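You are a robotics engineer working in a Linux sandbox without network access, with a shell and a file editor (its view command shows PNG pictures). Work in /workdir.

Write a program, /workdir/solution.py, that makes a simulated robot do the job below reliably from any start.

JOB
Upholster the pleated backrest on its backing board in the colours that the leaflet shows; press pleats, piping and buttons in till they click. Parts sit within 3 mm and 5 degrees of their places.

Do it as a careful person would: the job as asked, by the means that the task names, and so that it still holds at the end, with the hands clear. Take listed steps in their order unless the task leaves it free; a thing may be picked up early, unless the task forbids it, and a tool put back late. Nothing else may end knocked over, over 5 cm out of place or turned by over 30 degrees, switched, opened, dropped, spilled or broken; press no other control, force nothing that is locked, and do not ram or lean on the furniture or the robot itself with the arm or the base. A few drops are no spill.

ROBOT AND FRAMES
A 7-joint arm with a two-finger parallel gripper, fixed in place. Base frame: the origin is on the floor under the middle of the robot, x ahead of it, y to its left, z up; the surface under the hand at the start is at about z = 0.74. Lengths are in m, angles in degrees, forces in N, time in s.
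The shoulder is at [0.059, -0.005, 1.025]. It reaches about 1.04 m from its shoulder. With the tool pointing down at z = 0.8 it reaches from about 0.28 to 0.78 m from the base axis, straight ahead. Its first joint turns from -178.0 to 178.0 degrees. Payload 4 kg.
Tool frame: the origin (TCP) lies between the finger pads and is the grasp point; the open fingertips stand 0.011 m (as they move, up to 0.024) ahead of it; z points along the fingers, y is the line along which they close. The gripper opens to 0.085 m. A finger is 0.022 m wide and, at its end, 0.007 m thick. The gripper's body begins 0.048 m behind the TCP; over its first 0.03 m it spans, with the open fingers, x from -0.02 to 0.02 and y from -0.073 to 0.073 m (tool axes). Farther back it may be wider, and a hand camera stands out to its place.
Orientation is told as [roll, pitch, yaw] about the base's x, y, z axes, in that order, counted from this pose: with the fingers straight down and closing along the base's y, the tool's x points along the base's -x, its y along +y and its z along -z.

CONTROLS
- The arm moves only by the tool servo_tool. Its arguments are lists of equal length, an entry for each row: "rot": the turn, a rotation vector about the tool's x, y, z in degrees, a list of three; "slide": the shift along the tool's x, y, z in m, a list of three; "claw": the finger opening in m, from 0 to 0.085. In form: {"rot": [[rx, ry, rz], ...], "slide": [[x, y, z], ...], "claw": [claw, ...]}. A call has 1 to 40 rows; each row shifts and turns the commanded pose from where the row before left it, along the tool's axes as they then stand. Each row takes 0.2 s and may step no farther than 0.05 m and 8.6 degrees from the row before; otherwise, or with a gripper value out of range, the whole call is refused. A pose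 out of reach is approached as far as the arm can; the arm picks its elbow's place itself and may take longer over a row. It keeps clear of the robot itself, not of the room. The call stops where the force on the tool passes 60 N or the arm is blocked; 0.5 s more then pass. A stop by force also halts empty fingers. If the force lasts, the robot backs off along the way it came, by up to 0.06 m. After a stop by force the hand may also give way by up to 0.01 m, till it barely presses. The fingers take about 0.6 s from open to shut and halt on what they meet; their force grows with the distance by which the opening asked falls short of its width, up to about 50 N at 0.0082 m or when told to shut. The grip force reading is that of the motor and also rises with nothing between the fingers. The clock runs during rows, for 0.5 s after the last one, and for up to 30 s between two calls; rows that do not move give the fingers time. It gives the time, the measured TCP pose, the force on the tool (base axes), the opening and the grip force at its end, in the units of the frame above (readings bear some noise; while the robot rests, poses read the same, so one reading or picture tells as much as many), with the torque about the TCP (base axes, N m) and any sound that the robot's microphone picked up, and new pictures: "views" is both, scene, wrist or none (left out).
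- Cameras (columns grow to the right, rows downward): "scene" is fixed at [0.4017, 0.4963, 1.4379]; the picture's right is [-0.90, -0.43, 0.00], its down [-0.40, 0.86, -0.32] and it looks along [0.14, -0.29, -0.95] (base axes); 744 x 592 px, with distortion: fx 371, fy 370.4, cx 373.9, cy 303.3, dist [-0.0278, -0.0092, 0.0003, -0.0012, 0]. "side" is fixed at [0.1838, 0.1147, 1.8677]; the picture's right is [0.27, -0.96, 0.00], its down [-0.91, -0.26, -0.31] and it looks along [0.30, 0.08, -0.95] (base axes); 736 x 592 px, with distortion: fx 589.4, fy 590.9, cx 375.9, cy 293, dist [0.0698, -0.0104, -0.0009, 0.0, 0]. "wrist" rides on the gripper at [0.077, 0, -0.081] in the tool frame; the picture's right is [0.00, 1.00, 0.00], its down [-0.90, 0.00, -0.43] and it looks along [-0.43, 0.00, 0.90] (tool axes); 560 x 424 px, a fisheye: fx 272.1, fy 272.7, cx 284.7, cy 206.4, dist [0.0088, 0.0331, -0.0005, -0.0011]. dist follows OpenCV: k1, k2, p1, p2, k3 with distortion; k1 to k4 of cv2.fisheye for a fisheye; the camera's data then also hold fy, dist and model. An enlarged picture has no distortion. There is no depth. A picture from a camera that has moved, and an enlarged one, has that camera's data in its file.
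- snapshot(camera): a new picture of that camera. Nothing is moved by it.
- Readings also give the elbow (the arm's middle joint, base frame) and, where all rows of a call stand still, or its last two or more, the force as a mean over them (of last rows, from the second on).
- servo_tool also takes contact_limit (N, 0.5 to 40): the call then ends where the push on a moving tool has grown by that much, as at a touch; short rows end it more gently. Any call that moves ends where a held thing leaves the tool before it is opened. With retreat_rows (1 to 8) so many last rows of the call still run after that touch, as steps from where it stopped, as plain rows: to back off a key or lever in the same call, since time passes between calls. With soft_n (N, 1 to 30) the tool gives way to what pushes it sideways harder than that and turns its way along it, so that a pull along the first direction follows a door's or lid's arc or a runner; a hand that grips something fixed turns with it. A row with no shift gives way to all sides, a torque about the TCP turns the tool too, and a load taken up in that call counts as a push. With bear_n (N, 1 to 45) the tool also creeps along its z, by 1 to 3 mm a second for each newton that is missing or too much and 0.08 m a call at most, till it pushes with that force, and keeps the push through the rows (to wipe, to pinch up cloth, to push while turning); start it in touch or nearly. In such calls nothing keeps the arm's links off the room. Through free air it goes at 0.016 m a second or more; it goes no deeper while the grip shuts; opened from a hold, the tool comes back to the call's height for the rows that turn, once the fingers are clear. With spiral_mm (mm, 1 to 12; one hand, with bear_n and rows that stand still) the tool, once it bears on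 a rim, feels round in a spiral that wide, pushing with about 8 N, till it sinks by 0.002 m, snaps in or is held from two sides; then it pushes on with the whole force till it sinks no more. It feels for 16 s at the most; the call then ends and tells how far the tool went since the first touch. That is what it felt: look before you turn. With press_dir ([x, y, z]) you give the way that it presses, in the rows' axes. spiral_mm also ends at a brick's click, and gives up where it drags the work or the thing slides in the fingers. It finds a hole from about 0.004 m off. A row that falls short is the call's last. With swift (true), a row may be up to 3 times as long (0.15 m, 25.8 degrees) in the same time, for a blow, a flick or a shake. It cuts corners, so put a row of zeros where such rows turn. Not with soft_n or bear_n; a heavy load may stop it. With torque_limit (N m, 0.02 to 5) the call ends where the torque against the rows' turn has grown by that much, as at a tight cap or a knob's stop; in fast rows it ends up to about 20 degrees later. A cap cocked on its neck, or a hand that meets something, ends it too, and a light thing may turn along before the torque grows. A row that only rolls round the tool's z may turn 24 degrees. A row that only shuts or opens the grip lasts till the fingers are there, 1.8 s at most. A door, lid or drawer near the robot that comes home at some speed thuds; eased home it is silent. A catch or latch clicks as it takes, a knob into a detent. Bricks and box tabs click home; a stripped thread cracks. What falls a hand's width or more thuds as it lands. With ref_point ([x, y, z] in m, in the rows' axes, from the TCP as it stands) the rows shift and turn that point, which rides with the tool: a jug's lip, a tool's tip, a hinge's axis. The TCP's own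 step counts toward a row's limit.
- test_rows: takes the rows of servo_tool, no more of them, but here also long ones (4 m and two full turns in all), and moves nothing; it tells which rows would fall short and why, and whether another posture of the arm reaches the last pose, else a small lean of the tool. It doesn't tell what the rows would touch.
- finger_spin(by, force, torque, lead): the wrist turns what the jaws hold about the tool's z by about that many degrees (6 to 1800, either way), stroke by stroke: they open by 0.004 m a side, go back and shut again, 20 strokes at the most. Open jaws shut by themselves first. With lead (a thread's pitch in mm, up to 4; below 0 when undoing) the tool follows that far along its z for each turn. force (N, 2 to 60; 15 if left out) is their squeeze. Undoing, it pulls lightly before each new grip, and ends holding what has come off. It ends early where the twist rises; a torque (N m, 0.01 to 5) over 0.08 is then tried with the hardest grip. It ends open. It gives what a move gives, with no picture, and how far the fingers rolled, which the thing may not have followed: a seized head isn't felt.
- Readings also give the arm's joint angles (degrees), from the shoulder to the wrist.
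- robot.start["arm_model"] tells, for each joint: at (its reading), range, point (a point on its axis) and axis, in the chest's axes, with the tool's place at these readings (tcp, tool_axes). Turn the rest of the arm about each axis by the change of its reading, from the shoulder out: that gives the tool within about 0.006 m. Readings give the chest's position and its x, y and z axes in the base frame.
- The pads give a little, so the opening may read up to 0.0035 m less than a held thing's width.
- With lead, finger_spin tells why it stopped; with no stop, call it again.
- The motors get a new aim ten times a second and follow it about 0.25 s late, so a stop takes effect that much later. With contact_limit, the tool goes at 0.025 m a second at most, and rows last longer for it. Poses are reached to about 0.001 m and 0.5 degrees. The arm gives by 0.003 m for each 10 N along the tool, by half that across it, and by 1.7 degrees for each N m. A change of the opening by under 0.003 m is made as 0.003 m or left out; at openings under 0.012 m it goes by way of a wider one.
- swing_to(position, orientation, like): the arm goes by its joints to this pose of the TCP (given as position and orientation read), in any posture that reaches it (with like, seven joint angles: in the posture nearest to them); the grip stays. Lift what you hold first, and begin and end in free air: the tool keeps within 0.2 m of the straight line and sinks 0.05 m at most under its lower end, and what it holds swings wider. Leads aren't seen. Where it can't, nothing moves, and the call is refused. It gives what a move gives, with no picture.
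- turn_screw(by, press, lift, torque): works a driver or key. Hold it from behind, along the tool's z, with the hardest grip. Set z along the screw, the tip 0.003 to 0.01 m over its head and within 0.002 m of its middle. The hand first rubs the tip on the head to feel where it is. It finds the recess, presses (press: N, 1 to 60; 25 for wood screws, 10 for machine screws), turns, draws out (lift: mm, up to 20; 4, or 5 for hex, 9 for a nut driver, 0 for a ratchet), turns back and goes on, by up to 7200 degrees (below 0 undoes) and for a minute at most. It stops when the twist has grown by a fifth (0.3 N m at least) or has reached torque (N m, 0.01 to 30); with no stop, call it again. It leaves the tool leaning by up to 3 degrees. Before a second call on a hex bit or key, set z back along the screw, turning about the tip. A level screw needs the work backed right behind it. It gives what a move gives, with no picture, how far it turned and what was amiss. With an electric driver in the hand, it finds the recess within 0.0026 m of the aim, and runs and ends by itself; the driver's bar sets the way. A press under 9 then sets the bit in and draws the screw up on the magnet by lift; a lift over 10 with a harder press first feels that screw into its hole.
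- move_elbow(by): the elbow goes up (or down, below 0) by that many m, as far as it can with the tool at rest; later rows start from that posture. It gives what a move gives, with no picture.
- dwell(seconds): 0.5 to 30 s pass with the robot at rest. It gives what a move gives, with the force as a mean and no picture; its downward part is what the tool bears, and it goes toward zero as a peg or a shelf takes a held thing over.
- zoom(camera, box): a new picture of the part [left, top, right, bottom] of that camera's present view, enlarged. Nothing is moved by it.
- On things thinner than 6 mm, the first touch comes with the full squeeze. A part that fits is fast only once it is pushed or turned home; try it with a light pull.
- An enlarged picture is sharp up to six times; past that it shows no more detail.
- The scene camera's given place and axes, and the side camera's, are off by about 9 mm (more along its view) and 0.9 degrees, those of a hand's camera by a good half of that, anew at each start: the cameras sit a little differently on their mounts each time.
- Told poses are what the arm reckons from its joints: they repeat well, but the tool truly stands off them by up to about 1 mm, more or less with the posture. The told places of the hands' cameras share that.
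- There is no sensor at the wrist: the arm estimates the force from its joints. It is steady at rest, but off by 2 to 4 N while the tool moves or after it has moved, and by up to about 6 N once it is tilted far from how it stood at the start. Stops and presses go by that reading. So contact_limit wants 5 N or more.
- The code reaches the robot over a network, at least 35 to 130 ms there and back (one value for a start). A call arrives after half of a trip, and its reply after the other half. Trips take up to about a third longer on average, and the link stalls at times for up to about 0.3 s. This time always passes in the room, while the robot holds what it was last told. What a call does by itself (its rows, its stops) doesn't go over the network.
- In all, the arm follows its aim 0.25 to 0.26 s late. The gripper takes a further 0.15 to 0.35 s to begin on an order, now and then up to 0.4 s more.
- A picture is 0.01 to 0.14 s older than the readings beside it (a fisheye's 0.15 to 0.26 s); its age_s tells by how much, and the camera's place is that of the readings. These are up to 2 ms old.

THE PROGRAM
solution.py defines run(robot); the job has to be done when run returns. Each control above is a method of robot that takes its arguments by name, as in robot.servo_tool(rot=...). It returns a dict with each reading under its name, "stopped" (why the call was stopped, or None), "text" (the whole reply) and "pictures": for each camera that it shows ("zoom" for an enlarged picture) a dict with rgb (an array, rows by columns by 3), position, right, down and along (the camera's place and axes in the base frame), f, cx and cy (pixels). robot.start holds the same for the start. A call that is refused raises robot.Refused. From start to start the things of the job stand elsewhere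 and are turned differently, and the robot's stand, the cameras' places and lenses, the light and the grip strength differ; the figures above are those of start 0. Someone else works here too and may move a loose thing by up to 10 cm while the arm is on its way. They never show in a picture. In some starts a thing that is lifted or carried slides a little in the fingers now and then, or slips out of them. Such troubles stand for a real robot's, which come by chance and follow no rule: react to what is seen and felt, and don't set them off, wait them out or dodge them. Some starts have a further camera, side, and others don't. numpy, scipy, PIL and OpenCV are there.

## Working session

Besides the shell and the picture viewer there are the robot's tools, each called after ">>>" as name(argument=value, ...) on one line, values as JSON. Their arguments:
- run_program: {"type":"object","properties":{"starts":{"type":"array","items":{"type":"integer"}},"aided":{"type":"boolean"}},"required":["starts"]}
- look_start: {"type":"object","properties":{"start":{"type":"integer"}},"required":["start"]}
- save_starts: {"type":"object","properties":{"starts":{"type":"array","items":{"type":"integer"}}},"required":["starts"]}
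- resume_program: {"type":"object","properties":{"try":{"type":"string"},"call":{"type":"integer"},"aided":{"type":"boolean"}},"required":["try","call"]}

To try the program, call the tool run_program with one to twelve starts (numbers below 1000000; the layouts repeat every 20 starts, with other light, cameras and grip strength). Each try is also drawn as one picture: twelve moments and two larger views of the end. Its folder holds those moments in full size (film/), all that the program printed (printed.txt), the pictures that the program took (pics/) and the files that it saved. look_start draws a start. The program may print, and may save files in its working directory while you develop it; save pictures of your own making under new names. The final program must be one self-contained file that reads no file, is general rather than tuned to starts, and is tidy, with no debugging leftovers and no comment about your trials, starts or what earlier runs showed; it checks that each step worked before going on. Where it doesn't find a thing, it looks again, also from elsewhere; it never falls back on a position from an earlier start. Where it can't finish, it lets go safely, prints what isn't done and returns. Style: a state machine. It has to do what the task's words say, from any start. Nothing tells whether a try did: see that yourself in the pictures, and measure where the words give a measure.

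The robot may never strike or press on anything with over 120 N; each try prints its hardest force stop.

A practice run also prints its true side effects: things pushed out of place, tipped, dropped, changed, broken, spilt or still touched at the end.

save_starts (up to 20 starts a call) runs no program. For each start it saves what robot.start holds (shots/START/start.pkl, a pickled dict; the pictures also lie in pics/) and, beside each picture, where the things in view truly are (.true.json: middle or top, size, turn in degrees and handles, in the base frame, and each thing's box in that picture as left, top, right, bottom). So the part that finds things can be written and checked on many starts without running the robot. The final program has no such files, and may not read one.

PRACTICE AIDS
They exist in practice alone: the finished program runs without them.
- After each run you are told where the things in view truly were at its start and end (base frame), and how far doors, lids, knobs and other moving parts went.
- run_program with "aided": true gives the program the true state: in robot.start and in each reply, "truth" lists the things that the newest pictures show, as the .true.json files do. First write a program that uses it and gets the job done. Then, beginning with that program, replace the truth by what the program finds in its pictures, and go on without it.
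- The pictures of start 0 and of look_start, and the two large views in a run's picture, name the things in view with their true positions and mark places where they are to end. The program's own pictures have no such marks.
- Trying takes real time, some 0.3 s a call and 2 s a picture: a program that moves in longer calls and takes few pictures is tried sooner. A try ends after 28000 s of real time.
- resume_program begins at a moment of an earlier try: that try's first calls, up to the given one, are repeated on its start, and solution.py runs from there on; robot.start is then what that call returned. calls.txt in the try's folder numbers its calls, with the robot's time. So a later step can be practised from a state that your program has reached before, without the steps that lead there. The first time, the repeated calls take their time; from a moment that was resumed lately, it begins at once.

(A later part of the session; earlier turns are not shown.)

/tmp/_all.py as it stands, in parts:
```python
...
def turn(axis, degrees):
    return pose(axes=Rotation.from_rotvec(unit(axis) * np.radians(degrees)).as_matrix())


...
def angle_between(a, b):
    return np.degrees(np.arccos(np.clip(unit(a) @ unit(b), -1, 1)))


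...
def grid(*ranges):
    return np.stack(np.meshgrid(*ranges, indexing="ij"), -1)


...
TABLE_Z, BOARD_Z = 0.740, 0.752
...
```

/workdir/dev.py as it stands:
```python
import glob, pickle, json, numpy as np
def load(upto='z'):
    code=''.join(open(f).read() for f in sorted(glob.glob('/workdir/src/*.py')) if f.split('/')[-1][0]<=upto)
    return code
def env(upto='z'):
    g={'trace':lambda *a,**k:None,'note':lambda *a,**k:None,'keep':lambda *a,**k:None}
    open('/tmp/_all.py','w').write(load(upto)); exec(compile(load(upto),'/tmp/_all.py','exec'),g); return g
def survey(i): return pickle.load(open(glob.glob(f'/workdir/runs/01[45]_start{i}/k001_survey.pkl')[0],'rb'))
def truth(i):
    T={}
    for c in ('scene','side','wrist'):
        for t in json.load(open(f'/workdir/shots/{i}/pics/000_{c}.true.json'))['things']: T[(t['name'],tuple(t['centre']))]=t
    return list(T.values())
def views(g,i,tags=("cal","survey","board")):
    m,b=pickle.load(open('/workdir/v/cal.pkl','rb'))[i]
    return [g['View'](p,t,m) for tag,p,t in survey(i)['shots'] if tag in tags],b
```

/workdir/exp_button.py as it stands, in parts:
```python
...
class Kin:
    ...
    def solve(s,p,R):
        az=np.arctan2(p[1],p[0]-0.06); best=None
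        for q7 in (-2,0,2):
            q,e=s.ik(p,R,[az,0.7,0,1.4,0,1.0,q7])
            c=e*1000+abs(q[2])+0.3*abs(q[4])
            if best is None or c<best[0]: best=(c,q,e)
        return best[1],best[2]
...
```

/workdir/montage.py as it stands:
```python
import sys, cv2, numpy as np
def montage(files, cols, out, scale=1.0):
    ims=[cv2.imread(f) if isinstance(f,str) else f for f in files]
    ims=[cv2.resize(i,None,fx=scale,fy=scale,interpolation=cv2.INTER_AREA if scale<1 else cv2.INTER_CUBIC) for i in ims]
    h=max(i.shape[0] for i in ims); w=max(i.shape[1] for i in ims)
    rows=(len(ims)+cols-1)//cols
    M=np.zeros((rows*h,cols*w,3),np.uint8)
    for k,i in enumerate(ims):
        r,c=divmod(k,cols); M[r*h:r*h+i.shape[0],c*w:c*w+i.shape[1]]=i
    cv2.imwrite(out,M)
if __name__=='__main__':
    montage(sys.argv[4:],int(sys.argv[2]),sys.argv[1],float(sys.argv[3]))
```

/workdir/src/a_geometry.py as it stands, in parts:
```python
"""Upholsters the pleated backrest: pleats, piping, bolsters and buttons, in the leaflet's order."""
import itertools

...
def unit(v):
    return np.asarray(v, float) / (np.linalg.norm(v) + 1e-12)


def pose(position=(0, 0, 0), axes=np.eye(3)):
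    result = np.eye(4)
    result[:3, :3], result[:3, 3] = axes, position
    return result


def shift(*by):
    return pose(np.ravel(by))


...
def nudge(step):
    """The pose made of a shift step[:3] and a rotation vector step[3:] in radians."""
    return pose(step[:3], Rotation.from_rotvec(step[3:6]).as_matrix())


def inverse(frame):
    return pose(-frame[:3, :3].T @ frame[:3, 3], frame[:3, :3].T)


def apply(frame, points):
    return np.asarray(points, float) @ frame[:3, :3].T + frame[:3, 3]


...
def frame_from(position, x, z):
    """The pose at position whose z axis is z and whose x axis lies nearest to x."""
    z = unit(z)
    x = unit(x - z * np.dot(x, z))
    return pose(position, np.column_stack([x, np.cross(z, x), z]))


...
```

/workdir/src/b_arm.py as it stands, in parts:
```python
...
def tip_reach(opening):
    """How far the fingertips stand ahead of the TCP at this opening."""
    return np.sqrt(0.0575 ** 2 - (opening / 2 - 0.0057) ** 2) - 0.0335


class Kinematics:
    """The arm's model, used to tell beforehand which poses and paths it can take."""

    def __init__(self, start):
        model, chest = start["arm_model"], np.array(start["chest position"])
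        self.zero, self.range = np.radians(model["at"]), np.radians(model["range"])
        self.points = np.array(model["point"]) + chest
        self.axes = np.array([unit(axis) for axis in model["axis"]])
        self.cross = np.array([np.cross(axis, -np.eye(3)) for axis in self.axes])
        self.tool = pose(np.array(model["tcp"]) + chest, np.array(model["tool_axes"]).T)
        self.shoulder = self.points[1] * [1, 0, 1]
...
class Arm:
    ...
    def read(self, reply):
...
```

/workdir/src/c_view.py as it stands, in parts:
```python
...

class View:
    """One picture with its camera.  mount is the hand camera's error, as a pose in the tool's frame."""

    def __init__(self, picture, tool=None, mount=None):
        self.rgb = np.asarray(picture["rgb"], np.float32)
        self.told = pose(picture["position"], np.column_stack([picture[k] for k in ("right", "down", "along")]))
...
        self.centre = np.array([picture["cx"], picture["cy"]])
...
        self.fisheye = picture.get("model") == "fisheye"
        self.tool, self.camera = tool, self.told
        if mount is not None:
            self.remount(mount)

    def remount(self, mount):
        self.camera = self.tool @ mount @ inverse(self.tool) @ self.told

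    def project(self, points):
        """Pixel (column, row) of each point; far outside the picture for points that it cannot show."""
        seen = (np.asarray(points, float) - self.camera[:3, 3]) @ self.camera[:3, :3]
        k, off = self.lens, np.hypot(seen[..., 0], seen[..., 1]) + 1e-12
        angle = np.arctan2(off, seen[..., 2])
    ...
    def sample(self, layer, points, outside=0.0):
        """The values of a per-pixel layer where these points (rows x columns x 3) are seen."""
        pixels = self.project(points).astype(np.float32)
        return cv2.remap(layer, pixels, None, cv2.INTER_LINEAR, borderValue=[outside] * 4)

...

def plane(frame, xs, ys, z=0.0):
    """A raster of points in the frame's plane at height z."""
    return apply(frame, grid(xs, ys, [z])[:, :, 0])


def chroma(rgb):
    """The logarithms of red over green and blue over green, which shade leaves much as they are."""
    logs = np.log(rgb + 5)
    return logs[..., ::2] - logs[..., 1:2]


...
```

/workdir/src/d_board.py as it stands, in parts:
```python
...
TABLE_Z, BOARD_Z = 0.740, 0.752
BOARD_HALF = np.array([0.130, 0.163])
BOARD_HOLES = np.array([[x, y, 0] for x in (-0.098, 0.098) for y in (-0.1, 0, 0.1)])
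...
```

View /workdir/v/w.png

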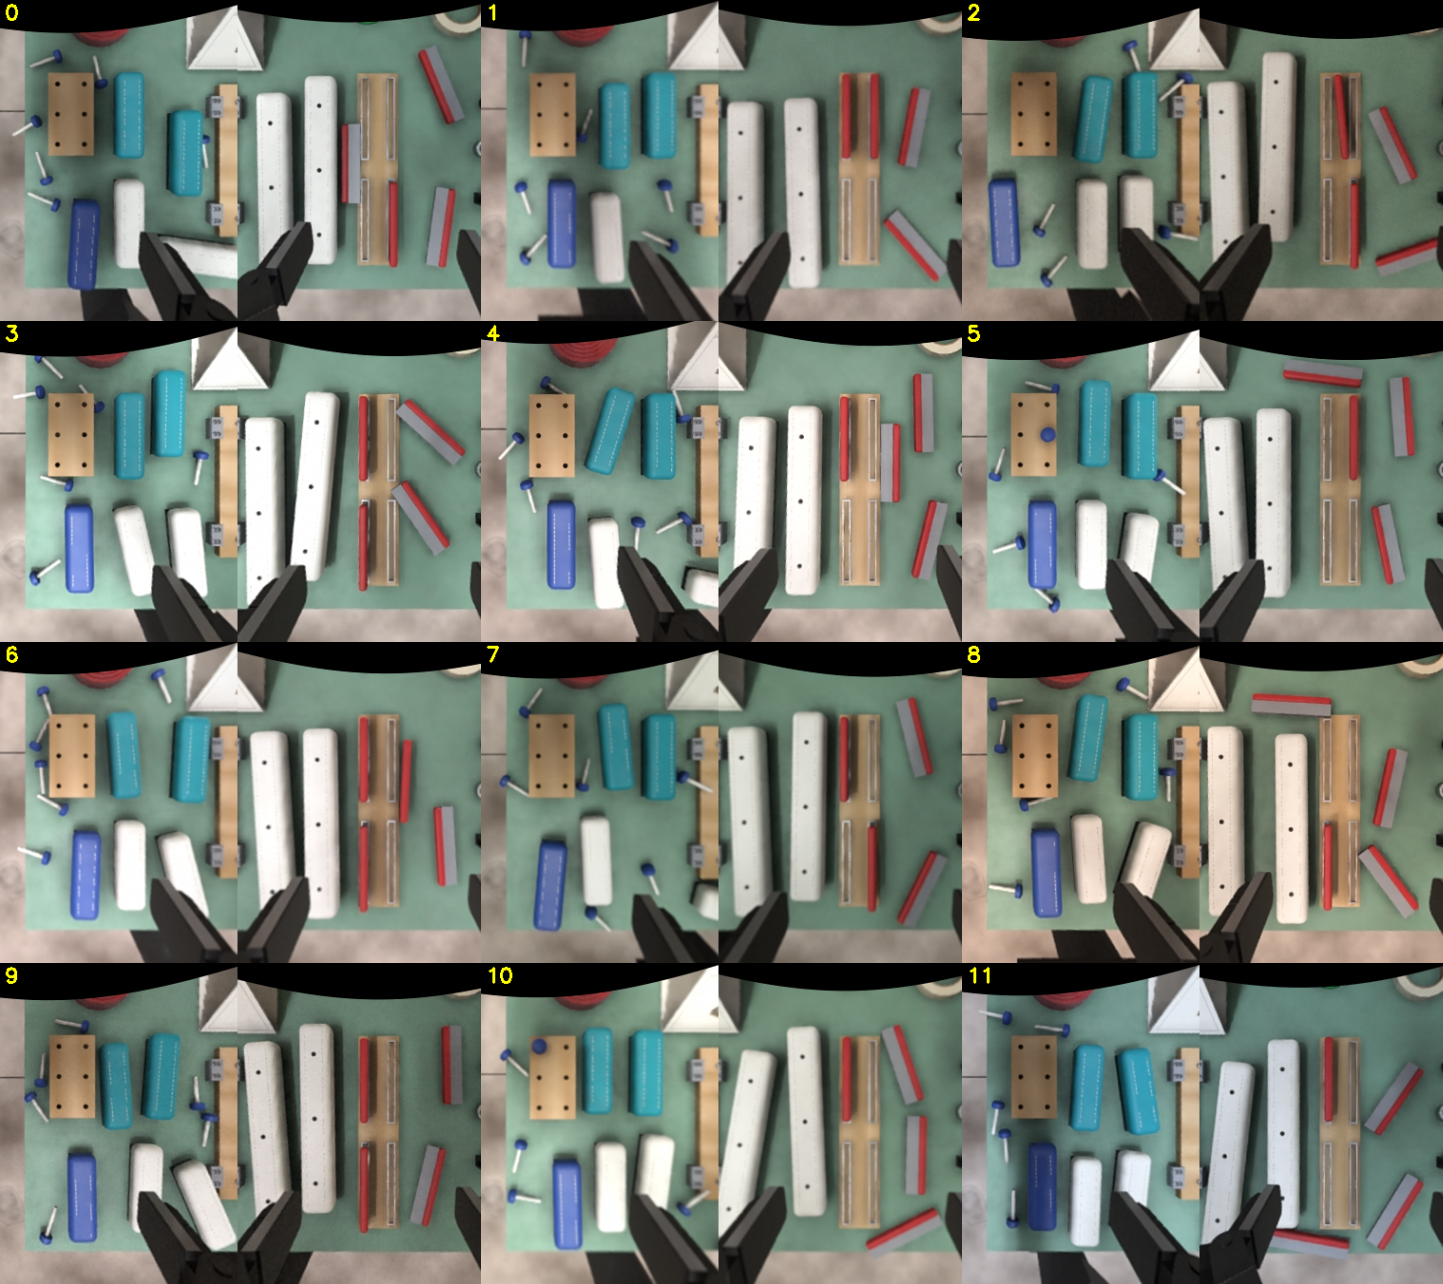

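View /workdir/v/w2.png

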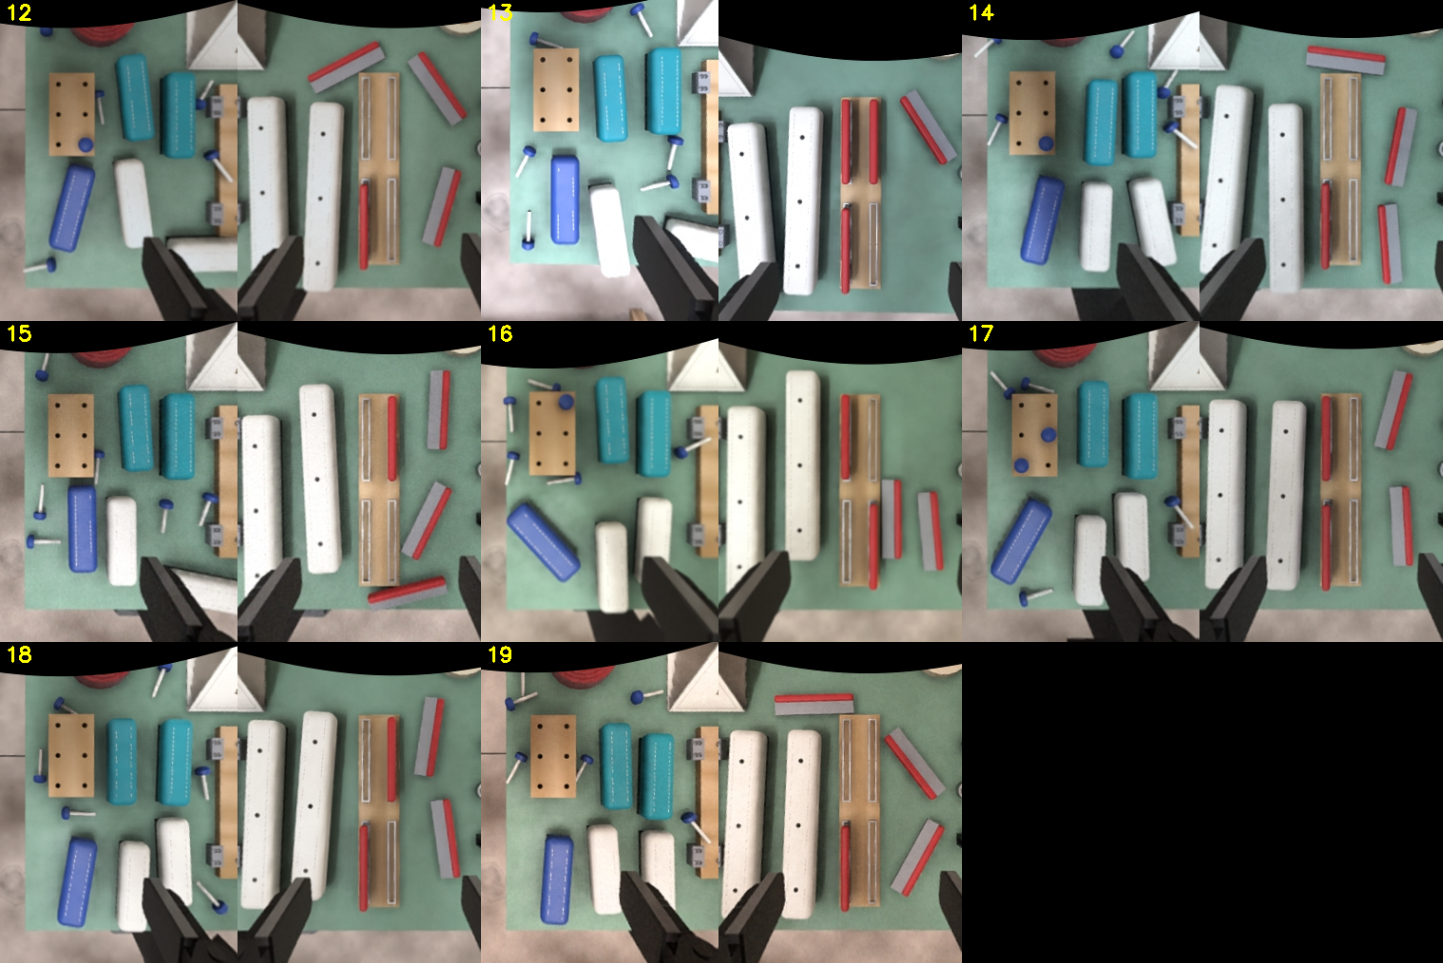

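```bash
cd /workdir
python3 - <<'E'
s=open('src/c_view.py').read()
a=s.index("class View:"); b=s.index("    def remount")
s=s[:a]+'''class View:
    """One picture with its camera; for the hand camera also the tool's pose and the finger gap."""

    def __init__(self, picture, tool=None, gap=None):
        self.rgb = np.asarray(picture["rgb"], np.float32)
        self.told = pose(picture["position"], np.column_stack([picture[k] for k in ("right", "down", "along")]))
        self.focal = np.array([picture["f"], picture.get("fy", picture["f"])])
        self.centre = np.array([picture["cx"], picture["cy"]])
        self.lens = np.r_[picture.get("dist", []), np.zeros(5)][:5]
        self.fisheye = picture.get("model") == "fisheye"
        self.tool, self.gap, self.camera = tool, gap, self.told
        self.layers = {}

'''+s[b:]
s=s.replace('''    def remount(self, mount):
''','''    def remount(self, mount):
        """Corrects the hand camera's place by its mounting error, a pose in the tool's frame."""
''')
s=s.replace('''

def plane(frame''','''
    def cover(self, clouds, grow):
        """A layer that is 1 wherever one of these convex clouds of points is seen, grown by some pixels."""
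        layer = np.zeros(self.rgb.shape[:2], np.uint8)
        for cloud in clouds:
            pixels = self.project(cloud)
            pixels = pixels[np.abs(pixels).max(1) < 5000]
            if len(pixels) > 2:
                cv2.fillConvexPoly(layer, cv2.convexHull(pixels.round().astype(np.int32)), 1)
        return np.float32(cv2.dilate(layer, disc(grow)))

    def classify(self, table):
        """Makes a layer for each colour, from the table's chroma, and one for what the hand leaves in sight."""
        rgb = cv2.GaussianBlur(self.rgb, (0, 0), 0.7)
        red, blue = np.moveaxis(np.float32(chroma(rgb) - table), -1, 0)
        light, lit = rgb[..., 1], ramp(rgb.max(-1), 18, 32)
        green = ramp(np.hypot(red, blue), 0.14, 0.08) * lit
        wood = ramp(red, 0.2, 0.32) * ramp(blue, 0, -0.08) * ramp(red, 0.95, 0.75) * lit
        known = light[green + wood > 0.8]
        level = np.percentile(known, 60) if len(known) > 0.02 * light.size else 130
        plain = np.maximum(ramp(np.hypot(red - 0.22, blue - 0.1), 0.16, 0.08), ramp(rgb.min(-1), 215, 240))
        hand = self.cover([apply(self.tool, piece) for piece in finger_pieces(self.gap)], self.focal[0] / 90)
        self.layers = {
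            "green": green, "wood": wood,
            "white": plain * ramp(light / level, 0.55, 0.95),
            "grey": plain * ramp(light / level, 0.25, 0.45) * ramp(light / level, 1.45, 1.25),
            "blue": ramp(blue, 0.22, 0.42) * ramp(red, -0.45, -0.25) * lit,
            "teal": ramp(red, -0.12, -0.42) * ramp(blue, 0, 0.1) * lit,
            "red": ramp(red, 0.5, 0.85) * ramp(blue, -0.2, -0.05) * lit,
            "sight": (1 - hand) * np.float32(ndimage.maximum_filter(self.rgb.max(-1), 5) > 6)}


def ramp(values, zero, one):
    return np.clip((values - zero) / (one - zero), 0, 1)


def disc(radius):
    return cv2.getStructuringElement(cv2.MORPH_ELLIPSE, (2 * int(radius) + 1,) * 2)


def plane(frame''')
open('src/c_view.py','w').write(s)
s=open('src/b_arm.py').read()
s=s.replace('''

class Kinematics:''','''

def finger_pieces(opening):
    """The corners of convex pieces, in the tool's frame, that make up the fingers and the palm."""
    inner, tip = opening / 2, tip_reach(opening)
    sections = [(tip, 0.011, inner, inner + 0.0075), (tip - 0.012, 0.011, inner, inner + 0.009),
                (tip - 0.036, 0.0135, inner, inner + 0.026), (tip - 0.046, 0.0195, inner, inner + 0.032),
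                (-0.05, 0.02, 0.0, max(inner + 0.032, 0.056)), (-0.078, 0.02, 0.0, max(inner + 0.03, 0.062))]
    return [np.array([[x, side * y, z] for z, half, near, far in pair for x in (-half, half) for y in (near, far)])
            for pair in zip(sections, sections[1:]) for side in (-1, 1)]


class Kinematics:''')
open('src/b_arm.py','w').write(s)
s=open('src/d_board.py').read()
s=s.replace("np.array([0.130, 0.163])","np.array([0.128, 0.160])")
open('src/d_board.py','w').write(s)
s=open('dev.py').read()
s=s.replace("    return [g['View'](p,t,m) for tag,p,t in survey(i)['shots'] if tag in tags],b","""    S=survey(i)['shots']; V=[g['View'](p,t,0.085) for tag,p,t in S if tag in tags]
    table=g['table_chroma']([g['View'](p) for tag,p,t in S if tag=='survey'])
    for v in V: v.remount(m); v.classify(table)
    return V,b""")
open('dev.py','w').write(s)
E
cat > src/e_things.py <<'E'
# ---------------------------------------------------------------------------------------------
# The things on the bench.  A part's z axis is its upright as it sits on the board; a long
# part's x axis runs along it; a button's origin is the middle of its head's rim.
# ---------------------------------------------------------------------------------------------

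class Piece:
    """A convex piece of one colour."""

    def __init__(self, colour, points):
        self.colour, self.points = colour, np.reshape(points, (-1, 3))
        self.low, self.high = self.points.min(0), self.points.max(0)


def block(colour, size, centre=(0, 0, 0), rounding=0.0):
    octant = np.array([unit(step) for step in itertools.product(range(5), repeat=3) if sum(step) == 4])
    corner = np.array(size) / 2 - rounding + rounding * (octant if rounding else octant[:1])
    return Piece(colour, [corner * signs + centre for signs in itertools.product((-1, 1), repeat=3)])


def lathe(colour, *rings):
    angles = np.radians(np.arange(0, 360, 12))
    return Piece(colour, [[[radius * np.cos(a), radius * np.sin(a), z] for a in angles] for radius, z in rings])


def shape_of(kind, colour):
    if kind == "pleat":
        return [block(colour, (0.14, 0.046, 0.03), (0, 0, 0.003), 0.011), block(None, (0.136, 0.042, 0.006), (0, 0, -0.015))]
    if kind == "bolster":
        return [block(colour, (0.3, 0.05, 0.034), (0, 0, 0.003), 0.011), block(None, (0.296, 0.046, 0.006), (0, 0, -0.017))]
    if kind == "strip":
        return [block(colour, (0.134, 0.013, 0.013), (0, 0, 0.01), 0.004), block("grey", (0.134, 0.008, 0.02), (0, 0, -0.0065))]
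    if kind == "button":
        return [lathe(colour, (0.011, -0.004), (0.011, 0.003), (0.0085, 0.006), (0.004, 0.0077)),
                lathe("white", (0.003, -0.004), (0.003, -0.049), (0.0015, -0.052))]
    if kind == "holder":
        return [block(colour, (0.124, 0.068, 0.05))]
    if kind == "rack":
        return [block(colour, (0.324, 0.068, 0.006))] + [
            block(None, (0.14, 0.0145, 0.005), (x, y, 0.0055)) for x in (-0.086, 0.086) for y in (-0.022, 0.022)]
    return [block(colour, (*2 * BOARD_HALF, 0.012), (0, 0, -0.006)), block(None, (0.21, 0.27, 0.005), (0, 0, 0.0025))] + [
        block(None, (0.036, 0.022, 0.018), (x, y, -0.003)) for x in (-0.088, 0.088) for y in (-0.165, 0.165)]


class Thing:
    def __init__(self, kind, colour, frame):
        self.kind, self.colour, self.frame = kind, colour, frame
        self.pieces = shape_of(kind, colour)
        self.half = (self.pieces[0].high - self.pieces[0].low) / 2

    def at(self, frame):
        moved = copy.copy(self)
        moved.frame = frame
        return moved

    def clouds(self):
        return [apply(self.frame, piece.points) for piece in self.pieces]

    def resting_on(self, level):
        return self.at(shift(0, 0, level - min(cloud[:, 2].min() for cloud in self.clouds())) @ self.frame)

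    @property
    def centre(self):
        return self.frame[:3, 3]


def outlines(view, thing, count=48):
    """For each coloured piece: its colour, points on its outline in this view, and their outward directions."""
    eye = view.camera[:3, 3]
    screen = inverse(frame_from(eye, view.camera[:3, 0], thing.centre - eye))
    result, front = [], None
    for piece, cloud in zip(thing.pieces, thing.clouds()):
        seen = apply(screen, cloud)
        if piece.colour is None or seen[:, 2].min() < 0.005:
            continue
        flat = np.float32(seen[:, :2] / seen[:, 2:])
        ring = cv2.convexHull(flat, returnPoints=False).ravel()
        ring = np.r_[ring, ring[0]]
        length = np.r_[0, np.cumsum(np.linalg.norm(np.diff(cloud[ring], axis=0), axis=1) ** 0.8)]
        marks = (np.arange(count) + 0.5) / count * length[-1]
        points = np.column_stack([np.interp(marks, length, axis) for axis in cloud[ring].T])
        along = np.diff(cloud[ring], axis=0)[np.searchsorted(length, marks) - 1]
        outward = np.cross(along, points - eye)
        outward /= np.linalg.norm(outward, axis=1, keepdims=True) + 1e-12
        if front is None:
            front, shown = flat[ring], np.ones(count, bool)
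        else:
            seen = apply(screen, points)
            shown = np.array([cv2.pointPolygonTest(front, (float(x / z), float(y / z)), True) * z < -0.001
                              for x, y, z in seen])
        result.append((piece.colour, points[shown], outward[shown]))
    return result


def find_edges(view, thing, reach):
    """Rows of: an outline point, its outward direction, how far out the picture's edge lies, that
    edge's clarity from 0 to 1, and a pixel's size there."""
    rows = [np.zeros((0, 9))]
    for colour, points, outward in outlines(view, thing):
        pixel = np.linalg.norm(points - view.camera[:3, 3], axis=1) / view.focal[0]
        if len(points):
            width = max(0.001, 1.6 * pixel.mean(), reach / 5)
            half = int(np.ceil(3 * reach / width)) + 1
            steps = (np.arange(-half - 3, half + 3) + 0.5) * width / 3
            across = points[:, None] + outward[:, None] * steps[:, None]
            total = np.pad(np.cumsum(view.sample(view.layers[colour], across), 1), ((0, 0), (1, 0)))
            drop = (2 * total[:, 3:-3] - total[:, :-6] - total[:, 6:]) / 3
            sight = view.sample(view.layers["sight"], across)
            drop *= ndimage.minimum_filter1d(sight, 8, 1)[:, 3:-2] > 0.9
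            offsets = np.arange(-half, half + 1) * width / 3
            best = np.argmax((drop * np.exp(-0.7 * (offsets / reach) ** 2))[:, 1:-1], 1) + 1
            before, peak, after = (drop[np.arange(len(best)), best + k] for k in (-1, 0, 1))
            fine = np.clip((after - before) / (2 * np.maximum(2 * peak - before - after, 0.02)), -1, 1)
            found = np.column_stack([points, outward, offsets[best] + fine * width / 3, np.clip(peak, 0, 1), pixel])
            rows.append(found[sight[:, half:half + 6].min(1) > 0.9])
    return np.concatenate(rows)


def support(view, thing):
    """For each outline point in sight, from 0 to 1, how well the picture bears it out."""
    offset, clarity, pixel = find_edges(view, thing, 0.003)[:, 6:].T
    return ramp(clarity, 0.15, 0.5) * ramp(np.abs(offset) / (0.0008 + pixel), 1.6, 0.8)


def fit(views, thing, spread, axes=np.eye(3), reach=0.01):
    """The thing moved so that its outline lies on the edges in these views.  spread tells how far
    it may plausibly be off, along (mm) and about (degrees) the three given axes."""
    spread = np.r_[np.array(spread[:3]) / 1000, np.radians(spread[3:])]
    anchor, step, fitted = pose(thing.centre, axes), np.zeros(6), thing
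    for within in np.maximum(reach * np.array([1, 1, 0.6, 0.35, 0.2, 0.1, 0.1]), 0.002):
        edges = np.concatenate([find_edges(view, fitted, within) for view in views])
        points, outward, (offset, clarity, pixel) = edges[:, :3], edges[:, 3:6], edges[:, 6:].T
        slopes = np.hstack([outward @ axes, np.cross(points - fitted.centre, outward) @ axes])
        change = np.zeros(6)
        for tolerance in (within, within / 2, within / 4):
            weight = clarity ** 2 / (0.0005 + pixel) ** 2 / (1 + ((offset - slopes @ change) / tolerance) ** 2) ** 2
            change = np.linalg.solve(slopes.T * weight @ slopes + np.diag(spread ** -2),
                                     slopes.T * weight @ offset - step / spread ** 2)
        step += change
        fitted = thing.at(anchor @ nudge(step) @ inverse(anchor) @ thing.frame)
    return fitted


E
sed -i 's/^import itertools/import copy\nimport itertools/' src/a_geometry.py
cat >> dev.py <<'E'
def draw(g,v,things,scale=1,box=None,hand=False):
    import cv2
    im=np.ascontiguousarray(np.clip(v.rgb[...,::-1],0,255).astype(np.uint8))
    if hand: im[v.layers['sight']<.5]=im[v.layers['sight']<.5]//2+np.uint8([60,0,60])
    im=cv2.resize(im,None,fx=scale,fy=scale,interpolation=cv2.INTER_CUBIC)
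    for t in things:
        for c,p,o in g['outlines'](v,t,90):
            for x in v.project(p): cv2.circle(im,tuple(int(round(((k+.5)*scale-.5)*4)) for k in x),3,(0,255,255),-1,cv2.LINE_AA,2)
    if box is not None: im=im[int(box[1]*scale):int(box[3]*scale),int(box[0]*scale):int(box[2]*scale)]
    return im
E
grep -n "zoom\|servo\|swing" runs/012_start7/calls.txt | cut -c1-110 | tail -22; ls runs/012_start7/pics runs/011_start7/pics runs/010_start7/pics runs/009_start7/pics | grep -v json | tr '\n' ' '
```

```text
93:93 176.2 s swing_to
94:94 177.1 s servo_tool
95:95 177.2 s zoom
96:96 179.0 s servo_tool
97:97 180.3 s servo_tool
98:98 182.3 s servo_tool
99:99 182.3 s zoom
100:100 193.9 s swing_to
101:101 195.4 s servo_tool
102:102 195.4 s zoom
104:104 195.6 s zoom
105:105 197.8 s servo_tool
106:106 197.9 s zoom
107:107 199.1 s servo_tool
108:108 200.0 s servo_tool
109:109 200.1 s zoom
110:110 203.9 s swing_to
111:111 205.3 s servo_tool
112:112 208.4 s servo_tool
113:113 209.9 s servo_tool
114:114 211.3 s servo_tool
115:115 211.4 s zoom
runs/009_start7/pics: 000_scene.png 000_side.png 000_wrist.png  runs/010_start7/pics: 059_zoom.png 064_scene.png 065_zoom.png 066_zoom.png 069_scene.png 070_zoom.png 071_zoom.png 075_zoom.png 079_zoom.png  runs/011_start7/pics: 081_zoom.png 089_zoom.png 095_zoom.png 100_zoom.png 104_zoom.png 114_zoom.png  runs/012_start7/pics: 115_zoom.png 119_zoom.png 123_zoom.png 127_zoom.png 128_scene.png 129_zoom.png 131_zoom.png 134_zoom.png 141_zoom.png 
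```

```bash
cd /workdir; cat > src/f_find.py <<'E'
# ---------------------------------------------------------------------------------------------
# Finding things in pictures taken from above
# ---------------------------------------------------------------------------------------------

KIT = [("holder", "wood", 1), ("rack", "wood", 1), ("bolster", "white", 2), ("pleat", "white", 2), ("pleat", "teal", 2),
       ("pleat", "blue", 1), ("strip", "red", 4), ("button", "blue", 6)]
SEEN_AS = {"holder": (0.124, 0.068, 0.048), "rack": (0.324, 0.068, 0.006), "bolster": (0.3, 0.05, 0.028),
           "pleat": (0.14, 0.046, 0.026), "strip": (0.134, 0.013, 0.015), "button": (0.018, 0.016, 0.013)}
BENCH_X, BENCH_Y = (-0.32, 0.36), (-0.75, 0.7)
PLEAT_TOP, HOLDER_TOP, BOLSTER_TOP = 0.788, 0.790, 0.792


def slant(view, point):
    return angle_between(view.camera[:3, 3] - point, Z)


def views_of(views, point, most=3):
    """The views that show this point best."""
    showing = [view for view in views if view.sample(view.layers["sight"], point[None, None])[0, 0] > 0.5
               and slant(view, point) < 50]
    return sorted(showing, key=lambda view: slant(view, point))[:most]


def on_level(view, point, z):
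    """Where the line of sight through point meets the height z."""
    eye = view.camera[:3, 3]
    return eye + (point - eye) * (z - eye[2]) / (point[2] - eye[2])


def patches(view, board, kind, colour, hidden):
    """Places where this view shows a patch of the kind's size and colour: (score, level frame), best first."""
    length, width, height = SEEN_AS[kind]
    cell = 0.002 if width < 0.02 else 0.004
    under = apply(inverse(board), view.camera[:3, 3])
    xs = np.arange(max(BENCH_X[0], under[0] - 0.32), min(BENCH_X[1], under[0] + 0.32), cell)
    ys = np.arange(max(BENCH_Y[0], under[1] - 0.32), min(BENCH_Y[1], under[1] + 0.32), cell)
    points = plane(board, xs, ys, TABLE_Z + height - BOARD_Z)
    sight = view.sample(view.layers["sight"] * (1 - hidden), points)
    fill = view.sample(view.layers[colour], points) * sight
    half = int((length / 2 + 0.02) / cell)
    around = grid(*[np.arange(-half, half + 1) * cell] * 2)
    step = 90 if kind == "button" else 4 if width / length < 0.25 else 7.5
    scores = []
    for yaw in np.arange(0, 180, step):
        beyond = (np.abs(around @ turn(Z, yaw)[:2, :2]) - [length / 2, width / 2])
        core, near = np.float32(beyond.max(-1) < -0.001), beyond.max(-1) < 0.014
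        ends, sides = np.float32(near & (beyond[..., 0] > 0.006)), np.float32(near & (beyond[..., 1] > 0.006))
        kernel = core / core.sum() - 0.6 * sides / sides.sum() - 0.3 * ends / ends.sum()
        scores.append(cv2.filter2D(fill, -1, kernel) + 0.3 * cv2.filter2D(1 - sight, -1, core / core.sum()))
    score, yaws = np.max(scores, 0), np.argmax(scores, 0) * step
    peaks = np.argwhere((score > 0.45) & (score == ndimage.maximum_filter(score, int(max(0.9 * width, 0.014) / cell))))
    found = [(score[i, j], shift(points[i, j]) @ pose(axes=board[:3, :3]) @ turn(Z, yaws[i, j])) for i, j in peaks]
    return sorted(found, key=lambda patch: -patch[0])[:12]


def shank_headings(views, head):
    """The two likeliest headings of a white shank that lies from this head."""
    angles = np.radians(np.arange(0, 360, 4))
    along = np.column_stack([np.cos(angles), np.sin(angles), 0 * angles])
    spokes = head + along[:, None] * np.arange(0.013, 0.048, 0.002)[:, None]
    aside = 0.006 * np.cross(Z, along)[:, None]
    ridge = sum(np.maximum(0, view.sample(view.layers["white"], spokes) - np.minimum(
        *[view.sample(view.layers["white"], spokes + side * aside) for side in (-1, 1)])).mean(1)
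        + np.maximum(0, view.sample(view.layers["white"], spokes) - np.maximum(
            *[view.sample(view.layers["white"], spokes + side * aside) for side in (-1, 1)])).mean(1) for view in views)
    peaks = np.flatnonzero(ridge == ndimage.maximum_filter1d(ridge, 9, mode="wrap"))
    return np.degrees(angles[sorted(peaks, key=lambda k: -ridge[k])[:2]])


def attitudes(kind, views, centre):
    """The ways in which a thing of this kind may rest, as turns from its upright."""
    if kind == "button":
        return [turn(Z, yaw) @ turn(Y, -81) for yaw in shank_headings(views, centre)]
    return [turn(X, roll) for roll in {"strip": (0, 84, -84), "pleat": (0, 90, -90)}.get(kind, (0,))]


def guesses(view, views, kind, colour, patch, floors):
    """The things that a patch may be.  floors(point) lists the heights of what lies under a point."""
    height = SEEN_AS[kind][2]
    for level in (TABLE_Z, BOARD_Z + 0.004, PLEAT_TOP):
        centre = on_level(view, patch[:3, 3], level + height)
        if level > TABLE_Z and (colour == "wood" or abs(floors(centre) - level) > 0.012):
            continue
        for attitude in attitudes(kind, views, centre):
            thing = Thing(kind, colour, shift(centre) @ (np.eye(4) if kind == "button" else pose(axes=patch[:3, :3])) @ attitude)
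            thing = thing.resting_on(level)
            seen = thing.clouds()[0].mean(0)
            yield thing.at(shift(on_level(view, centre, seen[2]) - seen) @ thing.frame)
        if kind == "button" and level == PLEAT_TOP:
            yield Thing(kind, colour, shift(on_level(view, centre, floors(centre) + 0.005)))


def resting_spread(thing):
    if thing.colour == "wood":
        return 10, 10, 0.1, 0.1, 0.1, 5
    if thing.kind == "button":
        return (6, 6, 2, 1, 1, 1) if thing.frame[2, 2] > 0.9 else (6, 6, 1.5, 7, 7, 10)
    return 10, 10, 1.5, 3, 1, 5


def level_axes(thing):
    return frame_from(thing.centre, thing.frame[:3, 0] + 1e-3 * thing.frame[:3, 2], Z)[:3, :3]


def refit(views, thing, reach=0.008):
    return fit(views, thing, resting_spread(thing), level_axes(thing), reach)


def evidence(views, thing):
    """How many outline points speak for the thing, less those against it; and the share in its best view."""
    marks = [support(view, thing) for view in views]
    return sum((mark - 0.35).sum() for mark in marks), max((mark.sum() / max(len(mark), 30) for mark in marks), default=0)


def overlap(a, b):
    """Whether the middles of two things' main pieces lie so that they cannot both be there."""
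    def inside(thing, other):
        spine = other.pieces[0].points.mean(0) + np.outer([-0.5, 0, 0.5], X) * other.half[0]
        within = apply(inverse(thing.frame) @ other.frame, spine) - thing.pieces[0].points.mean(0)
        return np.all(np.abs(within) < thing.half + [0, 0.002, 0.004], 1).sum() >= 2
    return inside(a, b) or inside(b, a)


def find_things(views, board, kind, colour, known, floors):
    """The things of this kind and colour that the views show besides the known ones, clearest first."""
    same = [thing for thing in known if thing.colour == colour or thing.kind == "leaflet"]
    candidates = []
    for view in views:
        hidden = view.cover([thing.clouds()[0] for thing in same], 1)
        candidates += [(score - slant(view, patch[:3, 3]) / 100, view, patch)
                       for score, patch in patches(view, board, kind, colour, hidden)]
    found = []
    for _, view, patch in sorted(candidates, key=lambda candidate: -candidate[0]):
        taken = view.cover([thing.clouds()[0] for share, thing in found if share > 0.6], 1)
        showing = views_of(views, patch[:3, 3])
        if not showing or slant(view, patch[:3, 3]) > 45 or view.sample(taken, patch[None, None, :3, 3])[0, 0] > 0.5:
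            continue
        fitted = [refit(showing, guess) for guess in guesses(view, showing, kind, colour, patch, floors)]
        (_, share), thing = max(((evidence(showing, thing), thing) for thing in fitted), key=lambda pair: pair[0])
        if share > 0.42:
            found.append((share, thing))
    things = []
    for share, thing in sorted(found, key=lambda pair: -pair[0]):
        if not any(overlap(thing, other) for other in things + same if other.kind != "leaflet"):
            thing.share = share  # DEV
            things.append(thing)
    return things


E
python3 - <<'E'
s=open('/workdir/src/e_things.py').read()
s=s.replace('''    return [block(colour, (*2 * BOARD_HALF''','''    if kind == "leaflet":
        return [Piece(colour, [[x, y, z] for x, z in ((0, 0), (0.17, 0.29), (0.34, 0)) for y in (-0.235, 0.235)])]
    return [block(colour, (*2 * BOARD_HALF''')
open('/workdir/src/e_things.py','w').write(s)
E
cat > t10.py <<'E'
import dev,pickle,sys,time
globals().update(dev.env('f'))
np.set_printoptions(precision=1,suppress=True,linewidth=170)
from montage import montage
ALL={}
for i in map(int,sys.argv[1:]):
    V,b=dev.views(globals(),i,['survey','board']); T=dev.truth(i); t0=time.time()
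    known=[Thing('board','wood',b),Thing('leaflet',None,b@shift(.153,0,-.012))]
    def floors(p):
        z=TABLE_Z
        for t in known:
            if t.colour=='wood':
                q=apply(inverse(t.frame),p)
                if np.all(np.abs(q[:2])<t.half[:2]+.002): z=t.clouds()[0][:,2].max()
        return z
    out=''
    for kind,col,n in KIT:
        F=find_things(V,b,kind,col,known,floors); known+=F[:n]
        out+=f" {kind[:2]}{col[0]}:"+','.join(f'{t.share:.1f}'[1:] if t.share<.95 else '1' for t in F[:n])+('!%d'%len(F) if len(F)<n else '')+('+%.2f'%F[n].share if len(F)>n else '')
    err=[]
    for t in T:
        c=[k for k in known if k.kind in t['name'].replace('piping','')]
        cen=lambda k: apply(k.frame,[0,0,-.022]) if k.kind=='button' else k.centre
        k=min(c,key=lambda k:np.linalg.norm(cen(k)-t['centre'])); e=(cen(k)-t['centre'])*1000; dt=angle_between(k.frame[:3,2],Z)-t['tilt']
        if np.linalg.norm(e)>4 or abs(dt)>10: err.append(f"{k.kind}{e}tilt{t['tilt']}{dt:+.0f}")
    print(i,f'{time.time()-t0:.0f}s',out,*err)
    ALL[i]=[(k.kind,k.colour,k.frame) for k in known]
    if len(sys.argv)==2: montage([dev.draw(globals(),v,known,1.6,(40,0,520,330),True) for v in V if v.camera[2,3]>1.03],2,'v/w.png')
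if len(sys.argv)>10: pickle.dump(ALL,open('v/things.pkl','wb'))
E
python3 t10.py 5
```

```text
5 15s  how:1 raw:.9 bow:1,1+0.50 plw:1,1+0.51 plt:1,1 plb:1 str:1,1,.9,.9 bub:1,1,1,1,1,.8+0.57
```

View /workdir/v/w.png

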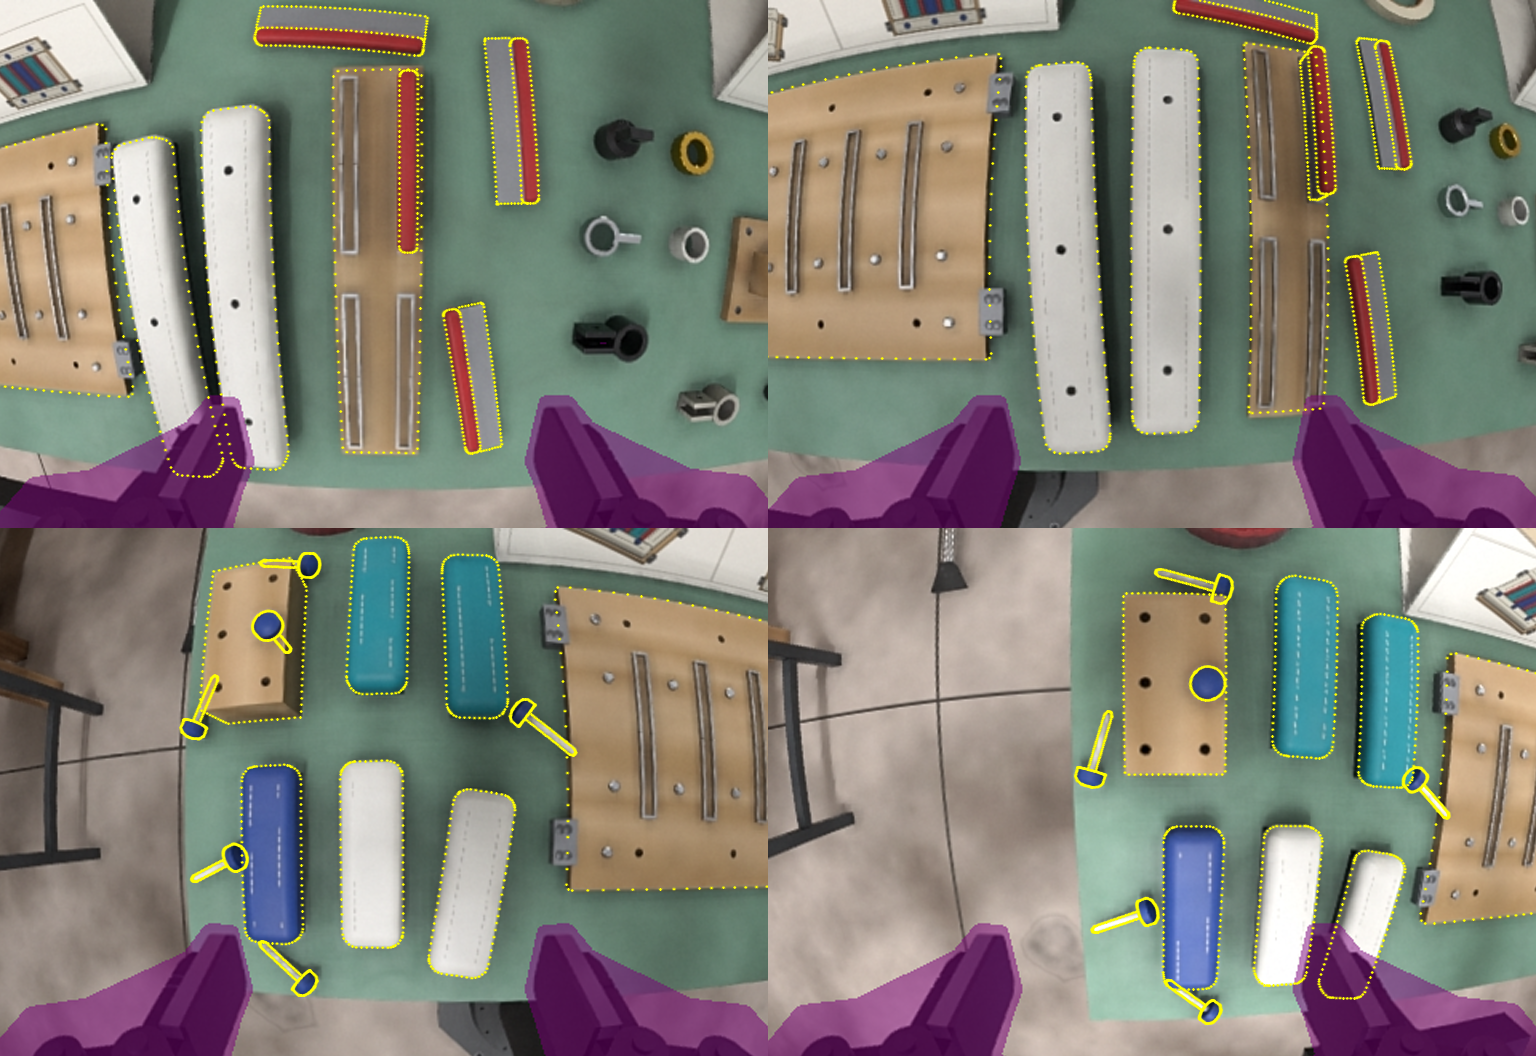

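```bash
cd /workdir; export OMP_NUM_THREADS=1 OPENBLAS_NUM_THREADS=1; python3 t10.py $(seq 0 19) | sed 's/ how:1//; s/ plt:1,1//; s/ plb:1//'
```

```text
0 16s  raw:.6 bow:1,1+0.52 plw:1,1+0.64 str:1,1,.9,.8 bub:1,1,1,1,.9,.5+0.45 button[-3.  -6.7  4.2]tilt72+9 strip[-2.8  1.1 -3.1]tilt98-14 strip[-1.  -0.2 -5.1]tilt0+0
1 13s  raw:.7 bow:1,.9+0.51 plw:.9,.8+0.69 str:1,1,1,.9 bub:1,1,1,1,.9,.8+0.44 strip[ 1.5  0.3 -5.3]tilt0+1
2 10s  raw:.9 bow:1,1+0.45 plw:1,.9+0.63 str:1,1,.9,.8+0.43 bub:1,1,1,.9,.8,.8 button[-3.2 -0.7 -2.4]tilt97-8 strip[-1.  -1.9 -5. ]tilt0+0
3 10s +0.47 raw:.7 bow:1,1+0.45 plw:1,1+0.72 str:1,.9,.8,.7+0.50 bub:1,1,1,1,.9,.7+0.68 button[60.1  8.   2.5]tilt73+6 strip[-2.7 -0.2 -5.5]tilt0+0 strip[-1.6  1.8 -5.2]tilt0+0
4 9s +0.50 raw:.8 bow:1,1+0.49 plw:1,.6+0.57+0.54 str:1,1,1,.8 bub:1,1,1,1,.8,.6 strip[ 1.3  0.5 -5.2]tilt0+0
5 9s  raw:.9 bow:1,1+0.50 plw:1,1+0.51 str:1,1,.9,.9 bub:1,1,1,1,1,.8+0.57
6 9s  raw:.6 bow:1,.9+0.64 plw:1,.9+0.64 str:1,1,1,.8+0.58 bub:1,1,1,1,.8,.8+0.52 strip[-0.9 -1.7 -5.3]tilt0+0 strip[ 0.7 -0.4 -5.2]tilt0+1
7 9s +0.47 raw:.7 bow:1,1+0.48 plw:1,.9+0.62+0.43 str:1,1,.9,.7 bub:1,1,1,.9,.9,.9+0.44 strip[ 1.4  0.4 -5.3]tilt0+1 strip[ 0.3 -2.5 -4.9]tilt0+0
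8 8s +0.56 raw:.9 bow:1,1+0.53 plw:1,1+0.73 str:1,.9,.9,.8 bub:1,1,1,1,.9,.9+0.46 strip[-1.5  0.2 -5.4]tilt0+1 strip[ 2.6  0.8 -3.2]tilt96-12
9 8s  raw:.7 bow:1,1+0.60 plw:1,1+0.56 str:1,1,.9,.8+0.62 bub:1,1,1,1,1,.8+0.46 strip[-0.6 -0.5 -5.1]tilt0+0 strip[ 1.1 -0.3 -5. ]tilt0+1
10 9s  raw:.9 bow:1,1 plw:1,1+0.66 str:.9,.8,.8,.8 bub:1,1,1,1,.9,.6 bolster[3.2 2.3 0.8]tilt0+1 button[13.1 35.   7.4]tilt67+18 strip[ 3.9  1.7 -0.6]tilt82+2 strip[ 4.2 -0.2 -5.2]tilt0+1
11 9s +0.46 raw:.9 bow:1,1+0.59 plw:1,1+0.67+0.54 str:1,1,.9,.8 bub:1,1,1,1,.9,.8+0.44 strip[-0.1 -1.3 -5.4]tilt0+1
12 9s +0.52 raw:.8 bow:1,1+0.47 plw:1,.9+0.59+0.43 str:1,.9,.9,.8 bub:1,1,1,.9,.8,.5 button[-18.2  22.3   0.9]tilt81-0 strip[-1.9  0.8 -5.1]tilt0+1
13 9s  raw:.6 bow:1,1+0.55 plw:.8,.7+0.55+0.48 plb:.6 str:1,1,.9,.7+0.60 bub:1,1,1,1,1,.9+0.92 bolster[-6.4  4.1 -0. ]tilt0+1 pleat[122.1  94.    0.1]tilt0+0 pleat[ 8.4 -4.3  0.2]tilt0+0 pleat[-11.4  -3.5   0.1]tilt0+0 pleat[10.9  1.   0.2]tilt0+0 pleat[-8.9 -7.   0.1]tilt0+0 button[ 6.  -7.   2.1]tilt81+2 button[ 0.5 -8.6  1.3]tilt81+1 button[ -68.4 -141.     1.9]tilt81+2 button[ 72.  -67.8  -1.1]tilt81-5 button[21.6 -0.   0.9]tilt80+3 button[-8.4 -3.  -0.5]tilt81-3 strip[ -1.8 -12.2  -5.4]tilt0+2 strip[ 1.5  5.8 -5.1]tilt0+1 strip[19.  14.2 10.1]tilt82-82
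14 9s +0.52 raw:.7 bow:1,.9 plw:1,1+0.75 str:1,1,.9,.9+0.49 bub:1,1,1,.9,.9,.5+0.48 button[ -3.1 -10.3   5.5]tilt69+12 strip[-2.4 -1.6 -5.4]tilt0+0
15 9s +0.51 raw:.9 bow:1,1+0.52 plw:1,.6+0.49 str:1,1,.9,.7 bub:1,1,1,1,1,1+0.48 pleat[ 86.3 142.5   0.5]tilt0+0 button[2.8 2.9 1.9]tilt81+3 strip[-0.7 -0.8 -2.4]tilt72+12
16 10s  how:.9 raw:.7 bow:1,1 plw:1,1+0.57+0.44 str:1,1,.9,.9 bub:1,1,.9,.8,.8,.6+0.45 strip[ 0.2  2.5 -5. ]tilt0+0 strip[ 0.7  0.2 -5. ]tilt0+1
17 9s +0.50 raw:.7 bow:1,1+0.53 plw:1,1+0.59 str:1,1,1,.9+0.61 bub:1,1,1,.9,.9,.5 button[ -7.9 -63.7   0.2]tilt80+2 strip[-2.9 -0.1 -5.4]tilt0+0 strip[-0.3  0.  -5.2]tilt0+0
18 8s +0.50 raw:.8 bow:1,1+0.53 plw:1,1+0.61+0.45 str:1,1,1,.9 bub:1,1,1,1,.9,.5 strip[-1.3 -1.2 -5.4]tilt0+0
19 8s +0.48 raw:.8 bow:1,1+0.50 plw:1,1+0.55 str:1,.9,.9,.9 bub:1,1,1,1,.9,.5+0.45 button[-23.2  25.2   0.3]tilt81-1 strip[-0.8 -0.  -5.1]tilt0+0
```

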